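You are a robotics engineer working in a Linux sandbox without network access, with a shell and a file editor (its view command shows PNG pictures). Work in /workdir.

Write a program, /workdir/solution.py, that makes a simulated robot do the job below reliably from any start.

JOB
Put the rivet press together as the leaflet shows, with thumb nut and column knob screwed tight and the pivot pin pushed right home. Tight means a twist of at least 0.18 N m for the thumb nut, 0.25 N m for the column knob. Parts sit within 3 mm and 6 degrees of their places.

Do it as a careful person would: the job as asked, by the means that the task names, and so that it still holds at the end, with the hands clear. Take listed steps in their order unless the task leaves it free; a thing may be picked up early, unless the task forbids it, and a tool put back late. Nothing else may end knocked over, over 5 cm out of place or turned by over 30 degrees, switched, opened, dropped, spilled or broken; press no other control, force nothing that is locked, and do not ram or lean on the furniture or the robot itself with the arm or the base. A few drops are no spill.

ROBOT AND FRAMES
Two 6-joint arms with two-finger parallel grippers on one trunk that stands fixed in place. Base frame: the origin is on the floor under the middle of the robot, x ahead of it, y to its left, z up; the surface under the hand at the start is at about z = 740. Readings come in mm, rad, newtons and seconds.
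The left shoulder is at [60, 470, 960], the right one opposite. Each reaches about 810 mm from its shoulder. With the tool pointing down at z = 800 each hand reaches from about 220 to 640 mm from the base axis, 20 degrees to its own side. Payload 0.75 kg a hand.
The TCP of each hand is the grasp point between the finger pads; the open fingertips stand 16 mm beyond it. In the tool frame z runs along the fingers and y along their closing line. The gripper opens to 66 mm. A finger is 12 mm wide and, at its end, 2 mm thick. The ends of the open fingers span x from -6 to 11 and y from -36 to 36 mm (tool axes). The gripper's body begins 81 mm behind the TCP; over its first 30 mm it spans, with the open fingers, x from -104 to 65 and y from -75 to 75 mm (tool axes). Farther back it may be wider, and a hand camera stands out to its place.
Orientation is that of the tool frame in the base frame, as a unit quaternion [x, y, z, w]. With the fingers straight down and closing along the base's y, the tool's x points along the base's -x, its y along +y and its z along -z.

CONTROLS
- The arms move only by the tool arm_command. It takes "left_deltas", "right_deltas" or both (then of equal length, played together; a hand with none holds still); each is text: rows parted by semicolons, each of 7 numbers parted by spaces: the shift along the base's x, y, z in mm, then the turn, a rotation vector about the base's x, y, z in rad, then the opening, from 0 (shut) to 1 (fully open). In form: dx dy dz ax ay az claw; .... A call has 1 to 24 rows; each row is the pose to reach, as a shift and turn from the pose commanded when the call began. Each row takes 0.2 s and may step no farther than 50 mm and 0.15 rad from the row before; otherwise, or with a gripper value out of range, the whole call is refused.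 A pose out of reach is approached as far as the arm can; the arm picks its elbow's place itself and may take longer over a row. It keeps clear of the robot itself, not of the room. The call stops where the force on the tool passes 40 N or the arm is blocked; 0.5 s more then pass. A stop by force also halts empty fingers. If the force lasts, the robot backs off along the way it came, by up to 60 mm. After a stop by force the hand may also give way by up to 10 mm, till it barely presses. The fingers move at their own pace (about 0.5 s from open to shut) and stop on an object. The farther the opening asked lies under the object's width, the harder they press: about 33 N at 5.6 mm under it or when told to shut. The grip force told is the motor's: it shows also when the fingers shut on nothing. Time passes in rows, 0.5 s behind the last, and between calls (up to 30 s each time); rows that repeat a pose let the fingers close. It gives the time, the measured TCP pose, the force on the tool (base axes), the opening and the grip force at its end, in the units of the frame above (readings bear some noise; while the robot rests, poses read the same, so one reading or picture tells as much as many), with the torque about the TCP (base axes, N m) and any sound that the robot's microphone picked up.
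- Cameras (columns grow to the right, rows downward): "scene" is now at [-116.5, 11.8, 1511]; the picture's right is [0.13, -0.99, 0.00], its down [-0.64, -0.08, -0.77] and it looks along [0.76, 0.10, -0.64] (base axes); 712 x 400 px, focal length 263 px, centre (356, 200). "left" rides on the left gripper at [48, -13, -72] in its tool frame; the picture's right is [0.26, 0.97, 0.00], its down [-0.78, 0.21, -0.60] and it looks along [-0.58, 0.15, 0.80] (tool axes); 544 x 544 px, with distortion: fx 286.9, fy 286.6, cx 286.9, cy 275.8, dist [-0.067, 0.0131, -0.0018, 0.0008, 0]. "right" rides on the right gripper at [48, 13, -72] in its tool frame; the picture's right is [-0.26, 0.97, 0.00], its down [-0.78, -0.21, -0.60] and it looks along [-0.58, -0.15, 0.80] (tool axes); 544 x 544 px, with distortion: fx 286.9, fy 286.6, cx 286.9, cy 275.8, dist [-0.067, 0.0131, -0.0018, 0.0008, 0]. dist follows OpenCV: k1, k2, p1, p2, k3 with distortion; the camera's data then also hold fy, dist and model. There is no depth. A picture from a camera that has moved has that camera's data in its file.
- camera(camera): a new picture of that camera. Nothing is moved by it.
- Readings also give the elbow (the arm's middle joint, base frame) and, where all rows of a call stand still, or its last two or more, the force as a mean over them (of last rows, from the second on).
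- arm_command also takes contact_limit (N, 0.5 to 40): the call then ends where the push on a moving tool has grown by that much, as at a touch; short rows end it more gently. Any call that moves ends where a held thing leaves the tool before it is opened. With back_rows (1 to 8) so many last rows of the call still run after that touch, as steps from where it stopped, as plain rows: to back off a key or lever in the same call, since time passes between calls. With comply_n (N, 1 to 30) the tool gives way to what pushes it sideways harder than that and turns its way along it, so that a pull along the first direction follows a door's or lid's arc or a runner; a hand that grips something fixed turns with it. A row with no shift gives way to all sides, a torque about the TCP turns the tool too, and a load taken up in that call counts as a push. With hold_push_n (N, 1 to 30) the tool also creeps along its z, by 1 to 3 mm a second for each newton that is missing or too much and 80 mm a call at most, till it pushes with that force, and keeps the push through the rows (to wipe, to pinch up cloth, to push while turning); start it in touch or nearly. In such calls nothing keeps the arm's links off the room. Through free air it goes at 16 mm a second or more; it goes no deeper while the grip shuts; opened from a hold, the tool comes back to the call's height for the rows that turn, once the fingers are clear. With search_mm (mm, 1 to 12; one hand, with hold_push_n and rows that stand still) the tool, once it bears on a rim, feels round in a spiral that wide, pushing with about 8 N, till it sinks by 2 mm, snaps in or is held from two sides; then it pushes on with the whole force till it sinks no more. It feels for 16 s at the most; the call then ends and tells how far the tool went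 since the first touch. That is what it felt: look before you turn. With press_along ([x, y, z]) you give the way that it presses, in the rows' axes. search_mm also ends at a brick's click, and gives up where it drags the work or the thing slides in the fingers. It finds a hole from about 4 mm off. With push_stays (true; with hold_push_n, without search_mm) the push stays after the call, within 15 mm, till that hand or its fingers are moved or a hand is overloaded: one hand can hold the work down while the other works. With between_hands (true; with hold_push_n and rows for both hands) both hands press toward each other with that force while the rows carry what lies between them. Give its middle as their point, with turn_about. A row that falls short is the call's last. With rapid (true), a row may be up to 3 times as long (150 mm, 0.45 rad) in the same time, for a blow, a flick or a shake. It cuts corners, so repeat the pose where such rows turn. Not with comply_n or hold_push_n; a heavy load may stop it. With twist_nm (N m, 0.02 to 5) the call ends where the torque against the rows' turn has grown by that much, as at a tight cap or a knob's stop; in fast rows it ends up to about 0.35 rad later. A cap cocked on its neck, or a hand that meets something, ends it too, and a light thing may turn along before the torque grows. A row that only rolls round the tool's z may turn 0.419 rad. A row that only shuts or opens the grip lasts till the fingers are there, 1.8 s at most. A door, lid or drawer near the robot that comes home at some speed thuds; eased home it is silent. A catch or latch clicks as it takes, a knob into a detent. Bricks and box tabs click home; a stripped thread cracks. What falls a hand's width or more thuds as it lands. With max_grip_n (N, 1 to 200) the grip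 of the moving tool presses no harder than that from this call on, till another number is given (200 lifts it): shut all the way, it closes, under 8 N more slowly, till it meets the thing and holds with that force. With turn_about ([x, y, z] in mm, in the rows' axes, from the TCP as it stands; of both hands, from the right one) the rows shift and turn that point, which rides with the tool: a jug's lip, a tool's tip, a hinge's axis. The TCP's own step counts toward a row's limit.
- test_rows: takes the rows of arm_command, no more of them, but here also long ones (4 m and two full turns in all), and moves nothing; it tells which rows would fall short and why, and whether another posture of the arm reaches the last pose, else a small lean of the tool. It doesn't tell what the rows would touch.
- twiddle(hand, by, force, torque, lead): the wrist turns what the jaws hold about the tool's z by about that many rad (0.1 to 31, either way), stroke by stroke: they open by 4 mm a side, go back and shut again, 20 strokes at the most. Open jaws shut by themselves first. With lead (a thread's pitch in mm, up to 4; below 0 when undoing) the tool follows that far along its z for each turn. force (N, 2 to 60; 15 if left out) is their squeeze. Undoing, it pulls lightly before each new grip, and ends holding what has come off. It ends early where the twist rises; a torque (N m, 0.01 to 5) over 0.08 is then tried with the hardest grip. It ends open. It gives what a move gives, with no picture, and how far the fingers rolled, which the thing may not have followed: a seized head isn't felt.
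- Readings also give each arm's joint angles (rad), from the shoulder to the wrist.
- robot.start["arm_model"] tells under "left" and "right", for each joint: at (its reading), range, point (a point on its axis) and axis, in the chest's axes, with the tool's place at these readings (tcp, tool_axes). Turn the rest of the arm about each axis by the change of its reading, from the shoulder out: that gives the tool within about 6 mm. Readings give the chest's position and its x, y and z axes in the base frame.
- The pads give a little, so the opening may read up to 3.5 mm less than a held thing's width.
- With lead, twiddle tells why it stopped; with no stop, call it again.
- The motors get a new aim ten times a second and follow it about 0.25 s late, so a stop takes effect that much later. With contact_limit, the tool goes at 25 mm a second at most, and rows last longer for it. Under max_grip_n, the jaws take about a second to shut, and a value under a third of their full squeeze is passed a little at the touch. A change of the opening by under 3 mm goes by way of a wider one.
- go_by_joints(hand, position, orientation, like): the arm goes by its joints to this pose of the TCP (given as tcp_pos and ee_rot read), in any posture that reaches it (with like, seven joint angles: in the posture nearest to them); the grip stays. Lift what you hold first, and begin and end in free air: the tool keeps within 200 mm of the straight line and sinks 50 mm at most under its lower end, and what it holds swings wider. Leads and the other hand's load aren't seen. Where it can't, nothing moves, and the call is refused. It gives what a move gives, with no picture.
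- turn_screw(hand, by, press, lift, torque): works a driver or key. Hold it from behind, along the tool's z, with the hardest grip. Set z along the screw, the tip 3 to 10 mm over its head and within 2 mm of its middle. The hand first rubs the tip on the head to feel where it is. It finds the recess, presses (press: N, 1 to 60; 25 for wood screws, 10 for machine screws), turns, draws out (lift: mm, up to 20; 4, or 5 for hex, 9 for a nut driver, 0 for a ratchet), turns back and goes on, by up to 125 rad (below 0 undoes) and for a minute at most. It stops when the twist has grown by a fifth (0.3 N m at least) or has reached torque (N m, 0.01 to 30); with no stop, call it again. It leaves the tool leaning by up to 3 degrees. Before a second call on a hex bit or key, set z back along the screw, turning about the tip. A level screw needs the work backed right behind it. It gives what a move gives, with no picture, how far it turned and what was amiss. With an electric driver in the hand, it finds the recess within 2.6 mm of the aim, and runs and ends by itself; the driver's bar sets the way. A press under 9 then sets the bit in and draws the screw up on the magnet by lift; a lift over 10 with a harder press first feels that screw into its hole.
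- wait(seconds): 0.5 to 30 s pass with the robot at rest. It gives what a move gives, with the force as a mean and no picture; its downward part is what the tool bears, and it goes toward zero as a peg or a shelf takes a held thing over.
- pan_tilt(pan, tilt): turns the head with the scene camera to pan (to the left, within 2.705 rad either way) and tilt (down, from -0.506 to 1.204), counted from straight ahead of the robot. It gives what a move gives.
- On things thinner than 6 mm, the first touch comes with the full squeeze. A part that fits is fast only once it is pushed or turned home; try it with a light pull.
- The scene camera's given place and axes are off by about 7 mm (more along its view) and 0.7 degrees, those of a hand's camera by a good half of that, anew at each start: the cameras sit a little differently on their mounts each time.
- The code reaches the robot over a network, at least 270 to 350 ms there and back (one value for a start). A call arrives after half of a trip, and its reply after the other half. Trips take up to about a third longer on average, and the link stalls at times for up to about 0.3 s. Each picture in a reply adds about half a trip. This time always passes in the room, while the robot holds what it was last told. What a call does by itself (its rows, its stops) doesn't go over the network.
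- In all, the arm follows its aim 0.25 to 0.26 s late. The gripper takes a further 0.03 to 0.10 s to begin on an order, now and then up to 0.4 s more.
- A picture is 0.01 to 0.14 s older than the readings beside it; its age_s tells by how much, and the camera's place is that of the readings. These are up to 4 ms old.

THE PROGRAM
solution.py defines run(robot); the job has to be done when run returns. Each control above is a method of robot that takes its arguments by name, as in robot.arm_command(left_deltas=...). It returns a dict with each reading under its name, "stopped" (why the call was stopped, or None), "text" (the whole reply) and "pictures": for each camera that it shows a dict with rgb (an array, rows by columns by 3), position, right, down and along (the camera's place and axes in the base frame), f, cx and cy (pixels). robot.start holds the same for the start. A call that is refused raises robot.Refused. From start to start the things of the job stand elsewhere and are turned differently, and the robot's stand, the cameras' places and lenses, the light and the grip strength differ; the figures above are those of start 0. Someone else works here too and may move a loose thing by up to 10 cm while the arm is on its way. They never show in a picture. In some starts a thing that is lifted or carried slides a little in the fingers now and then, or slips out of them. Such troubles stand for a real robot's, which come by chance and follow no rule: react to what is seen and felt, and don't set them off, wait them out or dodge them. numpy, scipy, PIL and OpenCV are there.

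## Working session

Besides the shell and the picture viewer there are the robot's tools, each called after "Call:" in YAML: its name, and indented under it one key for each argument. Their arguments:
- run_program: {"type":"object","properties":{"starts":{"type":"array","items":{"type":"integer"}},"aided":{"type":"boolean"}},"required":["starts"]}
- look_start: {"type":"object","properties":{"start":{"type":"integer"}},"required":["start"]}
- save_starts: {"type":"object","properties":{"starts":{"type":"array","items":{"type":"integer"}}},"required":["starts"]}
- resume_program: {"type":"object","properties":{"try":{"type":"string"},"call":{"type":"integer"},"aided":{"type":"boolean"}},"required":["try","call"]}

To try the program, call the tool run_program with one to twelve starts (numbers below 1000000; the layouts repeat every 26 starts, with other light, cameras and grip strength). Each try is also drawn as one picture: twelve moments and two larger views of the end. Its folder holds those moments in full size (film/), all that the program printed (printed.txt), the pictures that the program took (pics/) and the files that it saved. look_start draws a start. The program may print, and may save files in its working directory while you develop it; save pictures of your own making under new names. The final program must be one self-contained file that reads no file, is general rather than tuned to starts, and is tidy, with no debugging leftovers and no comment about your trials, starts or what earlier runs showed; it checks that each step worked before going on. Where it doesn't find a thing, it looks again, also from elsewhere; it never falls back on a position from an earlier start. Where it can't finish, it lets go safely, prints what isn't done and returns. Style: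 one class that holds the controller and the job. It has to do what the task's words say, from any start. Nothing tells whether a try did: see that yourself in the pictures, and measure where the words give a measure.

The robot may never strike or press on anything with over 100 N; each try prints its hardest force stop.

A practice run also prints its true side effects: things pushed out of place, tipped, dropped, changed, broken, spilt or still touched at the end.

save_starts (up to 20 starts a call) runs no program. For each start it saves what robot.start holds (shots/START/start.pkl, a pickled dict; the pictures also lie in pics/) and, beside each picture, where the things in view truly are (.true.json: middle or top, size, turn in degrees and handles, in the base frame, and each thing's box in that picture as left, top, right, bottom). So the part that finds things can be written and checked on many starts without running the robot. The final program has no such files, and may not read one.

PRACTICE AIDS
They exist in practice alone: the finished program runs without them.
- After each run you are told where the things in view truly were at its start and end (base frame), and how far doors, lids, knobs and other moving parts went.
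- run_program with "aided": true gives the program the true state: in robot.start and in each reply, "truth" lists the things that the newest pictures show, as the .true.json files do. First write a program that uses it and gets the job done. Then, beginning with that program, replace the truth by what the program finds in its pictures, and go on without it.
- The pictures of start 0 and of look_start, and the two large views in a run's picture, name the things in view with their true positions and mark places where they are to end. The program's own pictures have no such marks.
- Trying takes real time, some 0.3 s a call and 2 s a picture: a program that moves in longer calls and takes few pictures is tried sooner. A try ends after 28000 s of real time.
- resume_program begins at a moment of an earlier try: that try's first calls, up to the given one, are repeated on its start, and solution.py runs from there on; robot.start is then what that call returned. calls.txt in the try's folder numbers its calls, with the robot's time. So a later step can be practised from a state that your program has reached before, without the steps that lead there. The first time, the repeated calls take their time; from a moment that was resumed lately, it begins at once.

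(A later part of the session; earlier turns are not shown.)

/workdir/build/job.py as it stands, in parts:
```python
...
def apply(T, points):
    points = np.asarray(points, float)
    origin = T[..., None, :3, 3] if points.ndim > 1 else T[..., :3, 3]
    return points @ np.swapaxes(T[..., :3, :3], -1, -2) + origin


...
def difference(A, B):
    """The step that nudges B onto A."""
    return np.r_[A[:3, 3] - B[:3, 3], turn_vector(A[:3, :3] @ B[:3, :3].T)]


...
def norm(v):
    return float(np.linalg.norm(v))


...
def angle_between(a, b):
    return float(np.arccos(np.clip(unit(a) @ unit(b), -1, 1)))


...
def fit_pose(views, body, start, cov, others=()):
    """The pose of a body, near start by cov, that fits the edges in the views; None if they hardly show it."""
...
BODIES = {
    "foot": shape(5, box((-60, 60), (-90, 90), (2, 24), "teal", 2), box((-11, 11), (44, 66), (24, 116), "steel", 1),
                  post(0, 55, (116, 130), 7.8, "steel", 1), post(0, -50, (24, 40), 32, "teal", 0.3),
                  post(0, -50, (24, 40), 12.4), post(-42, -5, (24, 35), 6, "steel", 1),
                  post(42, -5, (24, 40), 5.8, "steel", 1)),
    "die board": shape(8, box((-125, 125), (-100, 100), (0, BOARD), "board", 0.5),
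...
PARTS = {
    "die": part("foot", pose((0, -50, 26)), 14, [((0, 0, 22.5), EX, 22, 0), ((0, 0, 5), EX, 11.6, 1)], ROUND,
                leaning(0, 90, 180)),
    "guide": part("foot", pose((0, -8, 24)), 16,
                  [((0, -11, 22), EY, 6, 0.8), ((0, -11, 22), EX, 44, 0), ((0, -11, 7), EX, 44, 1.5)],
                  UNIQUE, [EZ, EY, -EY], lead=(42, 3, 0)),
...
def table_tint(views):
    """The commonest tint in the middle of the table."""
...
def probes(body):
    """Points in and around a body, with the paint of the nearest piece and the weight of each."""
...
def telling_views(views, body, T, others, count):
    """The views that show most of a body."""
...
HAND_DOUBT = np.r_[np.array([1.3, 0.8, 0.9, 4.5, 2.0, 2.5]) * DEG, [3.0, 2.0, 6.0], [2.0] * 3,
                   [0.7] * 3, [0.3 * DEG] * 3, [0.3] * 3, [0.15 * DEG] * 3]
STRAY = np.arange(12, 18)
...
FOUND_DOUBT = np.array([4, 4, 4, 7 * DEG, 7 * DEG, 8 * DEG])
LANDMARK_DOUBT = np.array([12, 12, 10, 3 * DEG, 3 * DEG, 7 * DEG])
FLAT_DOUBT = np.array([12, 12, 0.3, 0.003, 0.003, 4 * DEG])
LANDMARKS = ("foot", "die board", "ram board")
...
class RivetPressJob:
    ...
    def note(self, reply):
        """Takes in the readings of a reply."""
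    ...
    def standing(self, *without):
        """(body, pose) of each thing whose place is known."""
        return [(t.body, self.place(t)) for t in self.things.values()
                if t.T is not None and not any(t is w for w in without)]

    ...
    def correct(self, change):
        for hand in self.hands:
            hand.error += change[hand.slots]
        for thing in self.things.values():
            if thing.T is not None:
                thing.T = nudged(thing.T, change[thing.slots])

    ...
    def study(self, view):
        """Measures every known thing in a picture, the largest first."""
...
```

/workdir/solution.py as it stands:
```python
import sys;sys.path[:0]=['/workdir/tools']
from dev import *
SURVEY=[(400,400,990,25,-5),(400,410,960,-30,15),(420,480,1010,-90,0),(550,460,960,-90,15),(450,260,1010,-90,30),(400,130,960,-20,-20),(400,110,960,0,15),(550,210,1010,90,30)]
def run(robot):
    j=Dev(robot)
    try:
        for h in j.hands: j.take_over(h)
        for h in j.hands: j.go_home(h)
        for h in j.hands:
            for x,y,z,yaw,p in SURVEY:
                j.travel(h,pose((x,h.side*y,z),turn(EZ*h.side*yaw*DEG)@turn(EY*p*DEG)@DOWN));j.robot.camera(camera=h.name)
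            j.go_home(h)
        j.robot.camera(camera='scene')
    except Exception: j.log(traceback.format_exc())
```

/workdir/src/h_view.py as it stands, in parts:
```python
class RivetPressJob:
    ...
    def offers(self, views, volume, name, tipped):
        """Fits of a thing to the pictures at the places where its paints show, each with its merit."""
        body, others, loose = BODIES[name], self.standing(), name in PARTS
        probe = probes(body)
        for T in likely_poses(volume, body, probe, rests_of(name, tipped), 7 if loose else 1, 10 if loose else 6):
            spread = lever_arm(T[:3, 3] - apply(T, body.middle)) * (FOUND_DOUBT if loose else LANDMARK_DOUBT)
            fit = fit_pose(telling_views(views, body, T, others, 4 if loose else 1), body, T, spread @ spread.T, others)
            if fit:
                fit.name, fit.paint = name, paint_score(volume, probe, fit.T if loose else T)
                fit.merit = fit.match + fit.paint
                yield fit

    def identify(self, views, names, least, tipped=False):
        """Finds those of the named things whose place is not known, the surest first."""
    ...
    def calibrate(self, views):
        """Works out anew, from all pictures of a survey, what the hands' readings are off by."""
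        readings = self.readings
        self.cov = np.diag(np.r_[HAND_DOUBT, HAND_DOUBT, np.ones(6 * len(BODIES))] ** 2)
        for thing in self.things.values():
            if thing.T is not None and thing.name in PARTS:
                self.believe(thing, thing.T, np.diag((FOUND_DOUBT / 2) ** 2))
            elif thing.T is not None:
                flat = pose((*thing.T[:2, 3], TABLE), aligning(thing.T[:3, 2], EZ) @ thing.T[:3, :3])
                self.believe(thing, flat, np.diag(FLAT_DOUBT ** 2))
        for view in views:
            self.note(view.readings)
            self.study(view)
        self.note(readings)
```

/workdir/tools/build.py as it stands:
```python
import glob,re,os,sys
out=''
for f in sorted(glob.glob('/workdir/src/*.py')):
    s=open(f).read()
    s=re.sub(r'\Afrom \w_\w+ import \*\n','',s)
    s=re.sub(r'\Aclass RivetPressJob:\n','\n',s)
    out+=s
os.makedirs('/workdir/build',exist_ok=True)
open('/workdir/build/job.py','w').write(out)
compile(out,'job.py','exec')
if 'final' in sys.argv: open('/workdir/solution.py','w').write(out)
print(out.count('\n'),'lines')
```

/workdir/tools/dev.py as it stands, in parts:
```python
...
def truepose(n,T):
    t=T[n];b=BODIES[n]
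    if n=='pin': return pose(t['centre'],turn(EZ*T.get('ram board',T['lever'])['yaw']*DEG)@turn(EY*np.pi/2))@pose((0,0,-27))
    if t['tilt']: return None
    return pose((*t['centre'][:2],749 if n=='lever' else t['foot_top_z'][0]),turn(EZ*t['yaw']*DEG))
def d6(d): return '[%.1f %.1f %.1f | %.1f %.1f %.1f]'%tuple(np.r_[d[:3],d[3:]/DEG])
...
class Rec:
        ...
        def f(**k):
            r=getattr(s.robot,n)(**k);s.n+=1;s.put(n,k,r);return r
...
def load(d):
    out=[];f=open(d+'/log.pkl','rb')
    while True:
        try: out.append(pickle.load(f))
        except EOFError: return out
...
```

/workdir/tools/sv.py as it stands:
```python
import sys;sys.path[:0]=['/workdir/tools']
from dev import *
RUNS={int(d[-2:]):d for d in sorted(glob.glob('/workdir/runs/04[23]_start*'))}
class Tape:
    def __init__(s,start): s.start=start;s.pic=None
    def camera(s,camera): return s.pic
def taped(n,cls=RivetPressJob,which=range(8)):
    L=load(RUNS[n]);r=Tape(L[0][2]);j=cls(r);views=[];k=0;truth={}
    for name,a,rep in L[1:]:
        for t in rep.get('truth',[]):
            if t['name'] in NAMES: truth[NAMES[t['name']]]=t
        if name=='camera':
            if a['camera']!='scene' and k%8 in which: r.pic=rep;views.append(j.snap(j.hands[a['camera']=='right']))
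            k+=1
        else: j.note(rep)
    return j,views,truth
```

```bash
sleep 30; cat /tmp/c0.txt /tmp/c1.txt
```

```text
26 11s foo [11.0 -0.7 0.1 | 0.1 -0.0 -0.7] die [12.0 0.7 -0.1 | -0.1 0.1 -0.0] ram [8.6 -2.3 -0.0 | 0.0 -0.0 -0.1] leaf 0.49 0.19 [707.0 91.4 736.5 | 0.1 5.5 -4.5]
   37s die!! -|79+98  gui!! -|68+84  nut?? -|47+77  spa!! 22+60|62+63  hea!! -|68+80  kno!! -|41+67  spr!! -|49+77  ram!! -|66+75  lev!! -|59+80  pin!! -|70+80
28 11s foo [0.2 -0.6 0.0 | -0.1 -0.0 0.4] die [0.4 1.6 0.0 | 0.1 0.0 0.2] ram [-0.1 -1.4 -0.0 | 0.0 -0.0 -0.0] leaf 0.60 0.13 [706.4 -91.2 746.4 | -1.0 1.8 -1.9]
   36s die 80+97|54+94  gui 63+78|26+67  nut 67+82|49+76  spa 66+43|19+62  hea 65+77|26+65  kno 68+83|35+39  spr?? -|38+76  ram 70+52|40+45  lev 67+68|39+46  pin 62+66|28+67
30 10s foo [-2.8 0.2 0.1 | 0.1 0.1 -0.5] die [-1.0 1.0 -0.1 | -0.0 -0.0 -0.2] ram [-3.1 -1.1 -0.0 | -0.0 -0.1 -0.2] leaf 0.67 0.17 [734.2 96.5 743.9 | -1.3 0.3 -3.2]
   38s die!! 79+93|58+97  gui 70+76|33+54  nut 72+75|46+69  spa 63+55|20+47  hea 59+69|32+62  kno?? 34+59|29+64  spr?? -|39+75  ram 74+49|23+55  lev 64+70|47+50  pin 72+76|39+61
32 11s foo [4.6 -6.5 0.0 | 0.1 -0.0 -0.2] die [4.7 -4.9 0.0 | 0.0 0.1 0.1] ram [2.5 -6.9 -0.1 | 0.0 -0.0 -0.3] leaf 0.56 0.17 [711.0 95.0 740.4 | 0.2 7.1 -11.7]
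   38s die 76+92|45+97  gui 68+74|40+59  nut!! -|70+65  spa?? -|23+51  hea!! -|67+70  kno!! -|46+62  spr!! -|36+89  ram!! -|81+59  lev!! -|68+75  pin!! -|68+72
34 10s foo [1.4 -0.8 0.2 | -0.0 0.1 -0.5] die [1.9 1.3 -0.1 | 0.0 0.0 -0.1] ram [0.0 -2.1 -0.0 | -0.0 -0.0 -0.5] leaf 0.47 0.21 [711.4 -63.5 714.4 | -0.0 -2.2 -9.7]
   38s die 71+94|57+94  gui 69+83|36+67  nut 69+77|52+60  spa 57+67|34+55  hea 72+75|36+63  kno 72+82|53+79  spr 40+72|43+68  ram 74+67|43+69  lev 74+76|32+51  pin 70+73|38+59
36 12s foo [2.6 2.2 0.1 | 0.0 -0.0 0.7] die [2.8 4.3 -0.1 | 0.0 0.1 0.6] ram [4.4 1.5 0.0 | 0.1 -0.2 0.2] leaf 0.71 0.19 [718.1 151.7 742.1 | -1.6 -0.6 -0.1]
   40s die 73+89|57+92  gui 76+75|52+47  nut 75+73|41+75  spa 56+68|17+50  hea 69+79|43+70  kno?? -|45+48  spr 75+84|37+74  ram 68+60|31+57  lev 66+78|38+57  pin 68+78|43+54
38 12s foo [-3.8 0.3 0.1 | -0.0 -0.0 -0.1] die [-4.2 2.4 -0.0 | 0.1 -0.0 0.4] ram [-2.7 -0.9 -0.1 | -0.0 0.0 -0.2] leaf 0.65 0.19 [663.9 90.2 716.9 | 0.1 -0.8 -5.6]
   42s die!! -|35+88  gui 67+76|30+57  nut 74+82|43+85  spa!! 57+45|52+53  hea 63+77|27+66  kno!! 24+47|25+85  spr 67+84|45+83  ram 73+49|36+47  lev 70+75|45+46  pin 67+78|31+67
40 13s foo [3.8 -2.1 0.1 | 0.1 -0.1 -0.3] die [5.3 -1.1 -0.2 | 0.1 -0.0 -0.1] ram [2.8 -4.4 0.1 | 0.1 -0.0 -0.3] leaf 0.64 0.13 [690.7 -79.1 753.8 | 0.5 4.7 -3.5]
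   47s die 70+90|54+92  gui 68+79|35+73  nut 68+82|44+85  spa 62+50|28+47  hea 72+76|43+67  kno 71+71|44+71  spr 40+86|46+80  ram 73+70|30+50  lev 67+74|37+53  pin 70+77|42+61
42 16s foo [2.7 0.0 0.2 | 0.2 0.1 0.2] die [3.2 0.9 -0.2 | 0.0 0.1 0.2] ram [2.8 -1.8 0.0 | -0.0 -0.0 -0.2] leaf 0.78 0.20 [726.8 89.5 741.5 | 0.5 8.2 2.2]
   47s die!! -|63+83  gui 66+70|43+54  nut 77+77|55+88  spa 64+75|26+55  hea 65+70|33+73  kno!! 31+85|56+83  spr 45+88|45+79  ram?? -|25+63  lev 70+81|28+67  pin 73+81|30+63
44 13s foo [-3.2 4.8 -0.1 | -0.0 0.1 0.5] die [-5.0 6.4 -0.0 | 0.0 -0.0 0.8] ram [-1.0 2.6 0.1 | 0.0 -0.1 0.4] leaf 0.69 0.16 [634.5 -34.6 726.9 | 0.2 1.9 4.0]
   48s die!! -|75+96  gui!! -|80+82  nut!! -|75+58  spa 60+66|45+49  hea 64+76|39+64  kno?? -|27+75  spr!! 38+83|40+82  ram?? -|32+62  lev 64+78|37+59  pin 61+81|30+71
46 14s foo [5.9 -1.7 -0.1 | 0.0 0.0 0.3] die [7.2 -1.4 0.1 | -0.0 0.1 0.5] ram [6.3 -3.5 -0.0 | -0.1 -0.1 -0.1] leaf 0.67 0.19 [722.9 166.8 744.1 | -1.3 0.5 -1.3]
   45s die!! -|72+79  gui!! -|76+92  nut?? -|54+73  spa 49+56|31+54  hea 59+72|32+55  kno!! -|37+73  spr!! -|52+90  ram!! -|66+50  lev!! -|62+70  pin!! -|65+71
49 13s foo [0.5 1.5 -0.0 | -0.0 0.1 0.6] die [-0.9 3.2 -0.0 | 0.1 -0.0 0.8] ram [1.0 0.5 0.1 | 0.0 -0.1 -0.1] leaf 0.66 0.17 [710.8 -16.9 743.7 | -0.9 0.6 -5.9]
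   42s die 63+89|48+89  gui 66+81|34+79  nut 67+69|38+74  spa?? 35+32|40+49  hea 67+46|35+46  kno?? 27+49|42+56  spr 37+80|44+66  ram 75+41|34+59  lev 66+74|33+47  pin 68+76|32+67
27 12s foo [4.5 0.5 0.2 | 0.1 0.2 0.0] die [4.9 2.5 -0.2 | -0.0 0.1 0.5] ram [3.6 -1.3 -0.0 | 0.1 -0.0 -0.1] leaf 0.59 0.17 [699.6 145.2 751.7 | -1.2 2.6 -6.5]
   37s die 73+90|60+91  gui 66+80|30+73  nut 57+80|39+81  spa 49+61|20+47  hea 71+89|25+80  kno 72+75|43+64  spr 67+82|31+82  ram 74+58|29+57  lev 64+70|38+50  pin 71+77|40+62
29 10s foo [-1.1 -2.0 -0.1 | 0.1 0.0 0.1] die [-2.0 -1.0 0.0 | 0.1 -0.1 0.4] ram [-1.7 -4.5 0.0 | 0.0 -0.0 0.4] leaf 0.62 0.20 [693.1 -3.9 746.7 | -0.9 1.8 -1.1]
   37s die 74+97|59+100  gui 69+77|43+48  nut 72+79|46+89  spa 61+43|51+42  hea 49+73|27+62  kno 68+76|20+48  spr 40+87|39+75  ram 69+50|35+63  lev!! -|64+66  pin 52+76|37+67
31 13s foo [0.4 -1.3 0.1 | 0.0 -0.1 -0.3] die [-0.0 0.6 -0.1 | 0.1 -0.0 0.4] ram [0.2 -3.3 0.0 | -0.1 0.1 -0.2] leaf 0.67 0.16 [710.3 70.4 748.5 | -0.8 2.5 -1.9]
   40s die 48+80|38+75  gui 73+83|32+44  nut 71+84|52+77  spa!! 62+41|50+57  hea 55+80|27+74  kno 78+80|39+47  spr 44+74|41+81  ram 62+53|24+53  lev 61+71|32+55  pin 56+75|26+61
33 11s foo [-0.9 -4.0 0.0 | -0.0 0.1 -0.5] die [-0.6 -2.3 -0.0 | 0.1 -0.1 -0.1] ram [-2.8 -4.5 0.0 | 0.0 -0.1 -0.2] leaf 0.65 0.16 [654.2 -71.4 730.0 | 0.4 2.8 0.1]
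   37s die 67+89|48+91  gui 82+77|34+46  nut 72+73|47+69  spa 62+57|48+58  hea 65+74|28+72  kno 47+83|25+83  spr!! -|48+66  ram 78+66|33+62  lev 63+82|33+67  pin 63+79|41+59
35 11s foo [-5.1 -2.6 0.0 | 0.0 -0.2 -0.8] die [-1.6 -2.2 0.0 | 0.0 -0.1 -0.3] ram [-5.8 -5.1 -0.0 | -0.0 -0.1 -0.4] leaf 0.61 0.11 [753.6 -16.0 719.8 | 9.3 1.5 12.4]
   39s die 74+96|53+99  gui 64+78|32+65  nut?? -|35+88  spa 59+51|47+53  hea!! -|57+73  kno 76+65|32+79  spr!! 35+89|38+89  ram!! -|66+71  lev!! -|64+79  pin!! -|65+77
37 12s foo [-2.3 4.6 -0.1 | 0.0 0.1 0.7] die [-3.4 6.1 -0.1 | -0.0 0.1 0.1] ram [-0.9 2.7 0.1 | -0.0 -0.1 0.4] leaf 0.69 0.17 [625.4 23.4 727.7 | 0.0 2.5 2.7]
   41s die!! -|50+90  gui?? 37+61|68+80  nut?? -|50+65  spa 61+62|20+53  hea 70+79|33+57  kno!! -|32+80  spr 79+72|43+57  ram 69+54|27+53  lev 63+78|44+55  pin 68+83|35+59
39 12s foo [1.0 -0.3 0.1 | 0.1 0.0 0.8] die [0.5 2.2 -0.0 | -0.0 -0.0 0.5] ram [3.9 -0.7 -0.1 | 0.0 -0.1 0.4] leaf 0.69 0.18 [705.5 8.1 744.7 | -0.8 0.8 3.3]
   42s die 75+94|49+97  gui 69+74|43+53  nut 70+85|44+80  spa 73+82|49+46  hea 76+73|28+65  kno 48+68|30+68  spr 77+78|40+83  ram 74+62|39+51  lev 75+76|50+53  pin 68+78|54+61
41 17s foo [4.4 5.9 -0.1 | 0.1 0.1 0.2] die [2.2 7.2 0.0 | 0.0 0.1 0.8] ram [5.0 3.8 0.0 | 0.1 -0.1 0.5] leaf 0.71 0.18 [700.0 36.5 744.0 | -0.9 0.3 -1.8]
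   46s die!! -|75+84  gui!! 51+61|73+82  nut?? -|45+59  spa!! -|62+61  hea 58+74|24+62  kno!! -|51+74  spr!! -|69+60  ram 68+54|30+52  lev 60+74|33+63  pin 65+68|28+65
43 14s foo [2.5 0.8 0.0 | 0.1 -0.0 -0.3] die [2.5 2.7 -0.0 | -0.0 0.2 0.4] ram [2.8 -0.4 -0.0 | 0.0 -0.1 0.5] leaf 0.67 0.16 [718.5 42.7 748.3 | -1.0 2.2 -1.0]
   46s die 77+97|57+99  gui 62+84|28+69  nut!! -|39+83  spa 48+55|29+55  hea!! 34+68|33+70  kno 66+60|27+69  spr 71+100|44+68  ram?? -|25+58  lev 63+76|33+51  pin 71+79|31+65
45 14s foo [6.7 4.0 0.0 | 0.0 0.0 0.6] die [4.6 6.2 -0.2 | 0.1 -0.0 1.0] ram [8.4 2.8 0.1 | 0.1 -0.1 0.3] leaf 0.67 0.21 [714.8 -25.3 745.4 | -0.9 0.9 1.7]
   40s die!! 37+91|77+99  gui 70+74|40+60  nut!! -|64+62  spa!! -|63+66  hea!! -|63+83  kno!! -|75+68  spr!! -|73+83  ram?? -|24+72  lev!! -|62+74  pin!! -|64+75
48 14s foo [4.1 0.0 0.0 | 0.0 0.0 -0.6] die [5.4 1.4 -0.1 | 0.1 -0.1 -0.0] ram [3.0 -2.0 0.1 | 0.1 -0.0 -0.4] leaf 0.76 0.19 [705.3 44.4 754.1 | -0.6 3.9 -3.5]
   37s die 71+89|48+93  gui 76+81|29+75  nut?? -|47+61  spa!! -|46+53  hea 61+70|47+68  kno!! 39+78|44+75  spr!! 43+64|44+67  ram 71+74|33+66  lev 70+78|38+56  pin 70+82|33+62
50 13s foo [1.7 1.2 0.1 | -0.0 0.1 0.0] die [3.2 1.6 -0.1 | 0.1 0.0 -0.0] ram [0.7 -0.6 -0.0 | 0.0 -0.1 -0.2] leaf 0.81 0.17 [687.8 60.0 745.5 | 0.1 -0.2 -5.9]
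   41s die 64+83|52+88  gui 61+75|40+52  nut 63+83|38+71  spa 61+57|16+44  hea 67+68|19+69  kno?? 30+35|26+69  spr 65+89|42+78  ram 73+73|38+68  lev 67+69|49+57  pin 57+63|30+67
```

```bash
cd /workdir; python3 - <<'E'
s=open('src/h_view.py').read()
s=s.replace('''        body, others, loose = BODIES[name], self.standing(), name in PARTS
        probe = probes(body)
''','''        body, others, loose = BODIES[name], self.standing(), name in PARTS
        doubt, count = (FOUND_DOUBT, 4) if loose else (LANDMARK_DOUBT, 1) if name in LANDMARKS else (FLAT_DOUBT, 4)
        probe = probes(body)
''')
s=s.replace('''(FOUND_DOUBT if loose else LANDMARK_DOUBT)
            fit = fit_pose(telling_views(views, body, T, others, 4 if loose else 1), body''','''doubt
            fit = fit_pose(telling_views(views, body, T, others, count), body''')
s=s.replace('''        for view in views:
            self.note(view.readings)
            self.study(view)
        self.note(readings)
''','''        bias = np.zeros(len(self.cov))
        for hand in self.hands:
            hand.error[STRAY] = 0
            bias[hand.slots] = hand.error / HAND_DOUBT ** 2
        for view in views:
            self.note(view.readings)
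            self.study(view)
        self.note(readings)
        self.correct(-self.cov @ bias)
''')
open('src/h_view.py','w').write(s)
E
python3 tools/build.py; cat > /tmp/f2.py <<'E'
import sys;sys.path[:0]=['/workdir/tools']
from sv import *
np.set_printoptions(precision=2)
for n in list(RUNS)[int(sys.argv[1])::2]:
    t0=time.time();j,views,T=taped(n,which=(1,3,4,5,6,7))
    for h in j.hands: h.table_tint=table_tint([v for v in views if v.hand is h])
    o=[]
    for _ in range(3): j.identify(views,LANDMARKS,.9);j.calibrate(views);o.append(difference(j.things['foot'].T,truepose('foot',T))[:2])
    j.identify(views,['leaflet'],.5);lf=max(j.debug,key=lambda f:f.merit)
    print(n,'%.0fs'%(time.time()-t0),*o,np.sqrt(np.diag(j.cov)[48:50]),*['%s %s'%(k[:3],d6(difference(j.things[k].T,truepose(k,T)))) if j.things[k].T is not None else 'NONE' for k in LANDMARKS[1:]],'leaf %.2f %.2f'%(lf.match,lf.paint),lf.T[:2,3].round(),flush=True)
    pickle.dump(([v.T for v in views],{k:t.T for k,t in j.things.items()},[(h.error,h.table_tint) for h in j.hands],j.cov),open('/tmp/lm%d.pkl'%n,'wb'))
E
python3 /tmp/f2.py 0 > /tmp/c0.txt & python3 /tmp/f2.py 1 > /tmp/c1.txt; wait; cat /tmp/c0.txt /tmp/c1.txt
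```

```text
1751 lines
26 17s [10.6  -0.49] [11.98 -0.34] [12.09 -0.35] [1.85 2.32] die [12.8 1.0 -0.1 | -0.1 0.1 0.1] ram [9.8 -2.0 -0.0 | 0.0 -0.0 -0.1] leaf 0.62 0.19 [714.  85.]
28 13s [ 0.43 -0.49] [ 0.58 -0.22] [ 0.8  -0.12] [1.81 2.13] die [0.8 2.1 0.0 | 0.1 0.0 0.2] ram [0.6 -0.8 -0.0 | -0.0 -0.0 -0.0] leaf 0.53 0.13 [711. -87.]
30 15s [-2.63  0.1 ] [-2.8   1.09] [-2.79  1.23] [1.89 2.28] die [-1.4 2.2 -0.1 | -0.0 -0.0 -0.1] ram [-2.7 0.0 -0.0 | -0.0 -0.1 -0.1] leaf 0.63 0.14 [734.  96.]
32 15s [ 4.44 -6.56] [ 5.21 -8.41] [ 5.28 -8.7 ] [1.91 2.47] die [5.5 -7.0 0.0 | 0.1 0.1 0.0] ram [2.7 -8.9 -0.1 | 0.0 -0.0 -0.4] leaf 0.58 0.16 [721.  51.]
34 12s [ 1.43 -0.77] [ 1.62 -1.04] [ 1.66 -1.1 ] [1.85 2.38] die [2.2 1.0 -0.1 | 0.1 0.0 -0.2] ram [0.1 -2.4 -0.0 | -0.0 -0.0 -0.5] leaf 0.66 0.21 [ 712. -102.]
36 13s [3.25 2.2 ] [3.24 1.8 ] [3.22 1.75] [1.78 1.97] die [3.4 3.9 -0.1 | 0.0 0.1 0.6] ram [4.9 1.0 0.0 | 0.0 -0.1 0.2] leaf 0.59 0.19 [715. 151.]
38 13s [-3.5   0.41] [-4.09  0.43] [-4.17  0.41] [1.81 2.26] die [-4.6 2.5 -0.0 | 0.1 -0.0 0.4] ram [-3.2 -0.8 -0.1 | -0.0 0.0 -0.2] leaf 0.69 0.19 [691.  86.]
40 12s [ 4.1  -1.83] [ 4.28 -3.24] [ 4.29 -3.39] [1.8  2.11] die [6.0 -2.4 -0.2 | 0.1 0.0 -0.2] ram [2.9 -5.8 0.1 | 0.1 -0.0 -0.4] leaf 0.61 0.14 [705. -77.]
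42 17s [ 2.18 -0.34] [2.79 0.33] [2.83 0.41] [1.77 2.16] die [3.1 1.3 -0.2 | 0.0 0.1 0.3] ram [3.1 -1.4 0.0 | -0.0 -0.0 -0.2] leaf 0.76 0.17 [727.  90.]
44 15s [-2.5   4.52] [-3.39  5.06] [-3.43  5.11] [1.82 2.27] die [-5.7 6.7 0.0 | 0.1 -0.0 0.9] ram [-1.0 3.0 0.1 | -0.0 -0.1 0.5] leaf 0.56 0.20 [710. -34.]
46 15s [ 5.91 -1.46] [ 6.18 -2.99] [ 6.14 -3.23] [1.95 2.13] die [7.7 -3.1 0.1 | -0.0 0.1 0.4] ram [6.2 -5.2 -0.0 | -0.1 -0.1 -0.2] leaf 0.66 0.19 [723. 162.]
49 16s [0.76 1.57] [1.16 1.24] [1.26 1.2 ] [1.81 2.31] die [0.1 2.9 -0.1 | 0.1 -0.1 0.7] ram [1.6 0.2 0.0 | 0.0 -0.1 -0.1] leaf 0.61 0.17 [712. -18.]
27 15s [4.   0.59] [5.   0.55] [5.03 0.57] [1.86 2.37] die [5.4 2.6 -0.2 | -0.0 0.1 0.5] ram [4.2 -1.3 -0.0 | 0.1 0.0 -0.1] leaf 0.63 0.18 [711. 138.]
29 18s [-1.51 -2.22] [-0.79 -3.14] [-0.73 -3.24] [1.82 2.31] die [-1.3 -2.2 -0.0 | 0.1 -0.1 0.3] ram [-1.6 -5.7 0.0 | 0.0 -0.0 0.3] leaf 0.54 0.16 [702.  -7.]
31 14s [ 0.55 -1.1 ] [ 0.69 -1.33] [ 0.72 -1.34] [1.9 2.1] die [0.2 0.6 -0.1 | 0.1 -0.1 0.4] ram [0.6 -3.4 0.0 | -0.0 0.1 -0.2] leaf 0.66 0.16 [718.  69.]
33 14s [-0.25 -3.55] [-1.1  -4.63] [-1.18 -4.78] [1.86 2.38] die [-0.8 -3.2 -0.1 | 0.1 -0.1 -0.1] ram [-3.3 -5.3 0.0 | 0.0 -0.1 -0.2] leaf 0.55 0.19 [717. -74.]
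35 13s [-3.84 -2.46] [-5.28 -2.81] [-5.44 -2.85] [1.79 1.97] die [-2.0 -2.5 0.0 | 0.0 -0.1 -0.3] ram [-6.4 -5.4 -0.0 | -0.1 -0.1 -0.5] leaf 0.58 0.15 [714. -24.]
37 14s [-1.83  3.98] [-2.42  6.79] [-2.49  7.15] [1.87 2.41] die [-4.5 8.4 -0.1 | 0.0 0.1 0.4] ram [-0.3 5.1 0.1 | -0.0 -0.1 0.6] leaf 0.54 0.19 [680. 112.]
39 13s [ 1.48 -0.34] [ 1.64 -0.78] [ 1.68 -0.84] [1.76 2.01] die [1.3 1.5 -0.0 | -0.0 -0.0 0.5] ram [4.3 -1.4 -0.1 | 0.0 -0.0 0.3] leaf 0.47 0.18 [704.   7.]
41 14s [6.65 7.26] [4.34 6.74] [4.14 6.64] [1.85 2.33] die [1.7 7.9 0.0 | 0.0 0.1 0.8] ram [4.9 4.5 0.0 | 0.1 -0.1 0.6] leaf 0.57 0.18 [701.  34.]
43 14s [2.71 0.66] [2.96 0.61] [2.99 0.62] [1.85 2.36] die [2.8 2.5 -0.0 | -0.0 0.2 0.4] ram [3.3 -0.5 -0.0 | 0.0 -0.1 0.6] leaf 0.59 0.16 [726.  42.]
45 15s [6.98 3.45] [7.27 5.22] [7.34 5.45] [1.8  2.24] die [4.7 7.6 -0.2 | 0.1 -0.0 1.1] ram [9.5 4.2 0.1 | 0.1 -0.1 0.4] leaf 0.66 0.21 [719. -25.]
48 14s [4.22 0.26] [4.67 0.21] [4.72 0.23] [1.9  2.35] die [5.8 1.6 -0.1 | 0.1 -0.1 0.0] ram [3.7 -1.8 0.1 | 0.1 -0.0 -0.4] leaf 0.67 0.19 [723.  44.]
50 15s [1.39 1.3 ] [2.31 1.54] [2.43 1.59] [1.92 2.22] die [3.5 2.1 -0.1 | 0.1 0.1 0.1] ram [1.9 -0.1 -0.0 | 0.0 -0.1 -0.1] leaf 0.55 0.17 [689.  61.]
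```

```bash
cd /workdir; cat >> tools/sv.py <<'E'
def cached(n,cls=RivetPressJob):
    j,views,T=taped(n,cls,which=(1,3,4,5,6,7));Ts,th,hs,j.cov=pickle.load(open('/tmp/lm%d.pkl'%n,'rb'))
    for v,X in zip(views,Ts): v.T=X
    for k,X in th.items(): j.things[k].T=X
    for h,(e,t) in zip(j.hands,hs): h.error,h.table_tint=e,t
    a=np.array([complex(*T[k]['centre'][:2]) for k in LANDMARKS]);b=np.array([complex(*th[k][:2,3]) for k in LANDMARKS])
    s=np.vdot(a-a.mean(),b-b.mean())/np.vdot(a-a.mean(),a-a.mean())
    for k in PARTS:
        z=(complex(*T[k]['centre'][:2])-a.mean())*s+b.mean();T[k]['centre']=[z.real,z.imag,T[k]['centre'][2]]
    return j,views,T
def cerr(k,X,T): return norm(apply(X,BODIES[k].middle)-T[k]['centre'])
def right(k,X,T): return X is not None and cerr(k,X,T)<5 and (k in('spacer','spring') or abs(angle_between(X[:3,2],EZ)/DEG-T[k]['tilt'])<8)
E
cat > /tmp/f3.py <<'E'
import sys;sys.path[:0]=['/workdir/tools']
from sv import *
import cProfile,pstats
np.set_printoptions(precision=2)
j,views,T=cached(36)
cProfile.run("j.identify(views,['knob','spring','thumb nut'],1.0)",'/tmp/prof');pstats.Stats('/tmp/prof').sort_stats('cumtime').print_stats(16)
for f in j.debug: print(f.name,'%.2f %.2f'%(f.match,f.paint),'err %.0f tilt %.0f'%(cerr(f.name,f.T,T),angle_between(f.T[:3,2],EZ)/DEG),d6(f.step),f.T[:3,3].round())
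E
python3 /tmp/f3.py | cut -c1-150
```

```text
Mon Dec 21 20:43:32 2026    /tmp/prof

         841912 function calls (841910 primitive calls) in 10.257 seconds

   Ordered by: cumulative time
   List reduced from 248 to 16 due to restriction <16>

   ncalls  tottime  percall  cumtime  percall filename:lineno(function)
        1    0.000    0.000   10.257   10.257 {built-in method builtins.exec}
        1    0.000    0.000   10.257   10.257 <string>:1(<module>)
        1    0.000    0.000   10.257   10.257 /workdir/build/job.py:1317(identify)
       33    0.001    0.000    8.363    0.253 /workdir/build/job.py:1304(offers)
        3    0.022    0.007    4.823    1.608 /workdir/build/job.py:838(likely_poses)
      125    4.663    0.037    4.711    0.038 /workdir/build/job.py:820(paint_scores)
       30    0.021    0.001    3.416    0.114 /workdir/build/job.py:453(fit_pose)
       30    0.018    0.001    2.394    0.080 /workdir/build/job.py:437(hunt)
      136    0.002    0.000    2.350    0.017 {built-in method builtins.sum}
      340    0.001    0.000    2.347    0.007 /workdir/build/job.py:446(<genexpr>)
      272    0.242    0.001    2.346    0.009 /workdir/build/job.py:418(edge_scores)
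        1    0.727    0.727    1.890    1.890 /workdir/build/job.py:787(paint_volume)
     3696    1.123    0.000    1.123    0.000 /workdir/build/job.py:307(project)
      210    0.002    0.000    0.701    0.003 /workdir/build/job.py:455(sights_at)
      840    0.020    0.000    0.700    0.001 /workdir/build/job.py:407(visible_edges)
    14848    0.482    0.000    0.511    0.000 /workdir/build/job.py:51(apply)


knob 0.24 0.55 err 472 tilt 79 [0.7 -5.9 -3.8 | -4.5 -2.8 -12.4] [ 565. -110.  755.]
knob 0.32 0.46 err 471 tilt 149 [-5.0 4.5 -8.0 | -24.6 -18.6 -0.6] [545. -96. 770.]
knob 0.21 0.38 err 466 tilt 98 [9.7 -0.9 -0.4 | 5.2 -6.3 0.8] [570. -86. 762.]
knob 0.23 0.47 err 473 tilt 87 [-7.1 -7.7 1.6 | 0.8 11.7 3.5] [ 525. -100.  760.]
knob 0.28 0.45 err 6 tilt 95 [8.7 0.7 8.6 | 0.4 -5.9 -16.0] [585. 361. 771.]
knob 0.45 0.49 err 9 tilt 169 [1.9 6.1 9.5 | -4.2 -10.6 1.4] [568. 370. 787.]
knob 0.32 0.44 err 4 tilt 94 [5.1 6.0 6.2 | 3.7 -0.5 2.0] [571. 385. 769.]
knob 0.28 0.40 err 7 tilt 95 [6.7 2.9 9.6 | 2.9 -3.8 -5.4] [586. 374. 772.]
knob 0.28 0.62 err 149 tilt 83 [-1.6 2.9 8.0 | 5.3 5.3 14.2] [480. 462. 791.]
knob 0.25 0.70 err 144 tilt 101 [-1.9 1.6 17.2 | 4.7 -10.4 7.5] [485. 477. 800.]
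spring 0.45 0.75 err 5 tilt 96 [-4.7 -5.6 5.5 | 0.1 6.5 12.5] [ 532. -102.  768.]
spring 0.40 0.84 err 4 tilt 79 [-2.6 5.6 0.9 | 3.4 10.3 33.4] [559. -97. 763.]
spring 0.76 0.84 err 2 tilt 0 [-2.5 2.0 3.0 | 0.1 0.2 0.0] [548. -98. 751.]
spring 0.42 0.80 err 8 tilt 98 [1.3 0.1 8.0 | 6.4 4.4 -10.4] [545. -88. 771.]
spring 0.45 0.79 err 6 tilt 87 [-1.2 0.8 -0.4 | -0.9 3.3 -1.9] [558. -96. 766.]
spring 0.31 0.73 err 351 tilt 76 [0.6 0.2 -0.4 | -7.6 -12.4 -6.0] [507. 259. 774.]
spring 0.38 0.75 err 352 tilt 87 [0.8 2.0 7.6 | 1.7 -3.1 -8.7] [505. 245. 782.]
spring 0.38 0.70 err 353 tilt 17 [4.9 2.1 3.0 | 4.0 -16.2 -0.3] [519. 254. 766.]
spring 0.35 0.74 err 350 tilt 95 [1.4 0.5 8.7 | -0.6 -5.5 8.1] [529. 252. 783.]
spring 0.38 0.73 err 352 tilt 94 [3.3 3.6 7.6 | 3.5 -2.7 -7.0] [527. 261. 782.]
thumb nut 0.46 0.80 err 354 tilt 168 [-6.5 -3.2 1.4 | 0.3 -11.6 -0.8] [544. -99. 785.]
thumb nut 0.76 0.75 err 1 tilt 1 [1.4 0.7 -2.7 | 0.2 0.7 0.0] [515. 253. 749.]
thumb nut 0.43 0.76 err 354 tilt 62 [2.0 7.8 -7.6 | 6.6 13.0 18.0] [573. -97. 751.]
thumb nut 0.51 0.66 err 352 tilt 11 [-1.3 5.8 -5.9 | 11.0 1.0 -0.2] [545. -94. 738.]
thumb nut 0.28 0.74 err 360 tilt 92 [4.2 -0.7 0.8 | -1.8 -0.1 12.2] [ 554. -123.  762.]
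thumb nut 0.47 0.66 err 11 tilt 52 [-0.4 5.8 -9.4 | 0.7 23.2 11.0] [539. 258. 761.]
thumb nut 0.22 0.56 err 221 tilt 98 [-1.6 -8.8 1.3 | 3.5 -7.8 3.3] [488. 480. 778.]
thumb nut 0.31 0.51 err 220 tilt 4 [-9.6 -9.1 10.7 | 2.8 -2.3 -0.3] [468. 467. 775.]
thumb nut 0.16 0.60 err 224 tilt 85 [0.5 -1.3 2.6 | -0.3 -4.5 -6.6] [453. 475. 780.]
thumb nut 0.18 0.53 err 224 tilt 93 [2.4 7.9 14.6 | -2.8 2.0 8.5] [472. 454. 792.]
```

```bash
cd /workdir; wc -l src/*.py tools/*.py; cat tools/build.py
```

```text
[ctx6] Starts of one run_program call run in parallel. Leaflet is not in truth.
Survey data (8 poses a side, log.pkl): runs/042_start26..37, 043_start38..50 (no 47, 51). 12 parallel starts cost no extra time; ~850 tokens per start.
   284 src/a_geom.py
   203 src/b_see.py
   136 src/c_arm.py
   117 src/d_parts.py
   145 src/e_find.py
   159 src/f_state.py
   228 src/g_move.py
    81 src/h_view.py
   121 src/i_plan.py
    89 src/j_handle.py
   193 src/k_mount.py
    12 tools/build.py
   158 tools/dev.py
    42 tools/dimfit.py
    97 tools/ex.py
    19 tools/fr.py
    12 tools/jl.py
    15 tools/jq.py
    27 tools/kin.py
     7 tools/lay.py
     8 tools/rows.py
    15 tools/sheet.py
    10 tools/show.py
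    28 tools/sv.py
    14 tools/torq.py
    12 tools/truths.py
  2232 total
import glob,re,os,sys
out=''
for f in sorted(glob.glob('/workdir/src/*.py')):
    s=open(f).read()
    s=re.sub(r'\Afrom \w_\w+ import \*\n','',s)
    s=re.sub(r'\Aclass RivetPressJob:\n','\n',s)
    out+=s
os.makedirs('/workdir/build',exist_ok=True)
open('/workdir/build/job.py','w').write(out)
compile(out,'job.py','exec')
if 'final' in sys.argv: open('/workdir/solution.py','w').write(out)
print(out.count('\n'),'lines')
```

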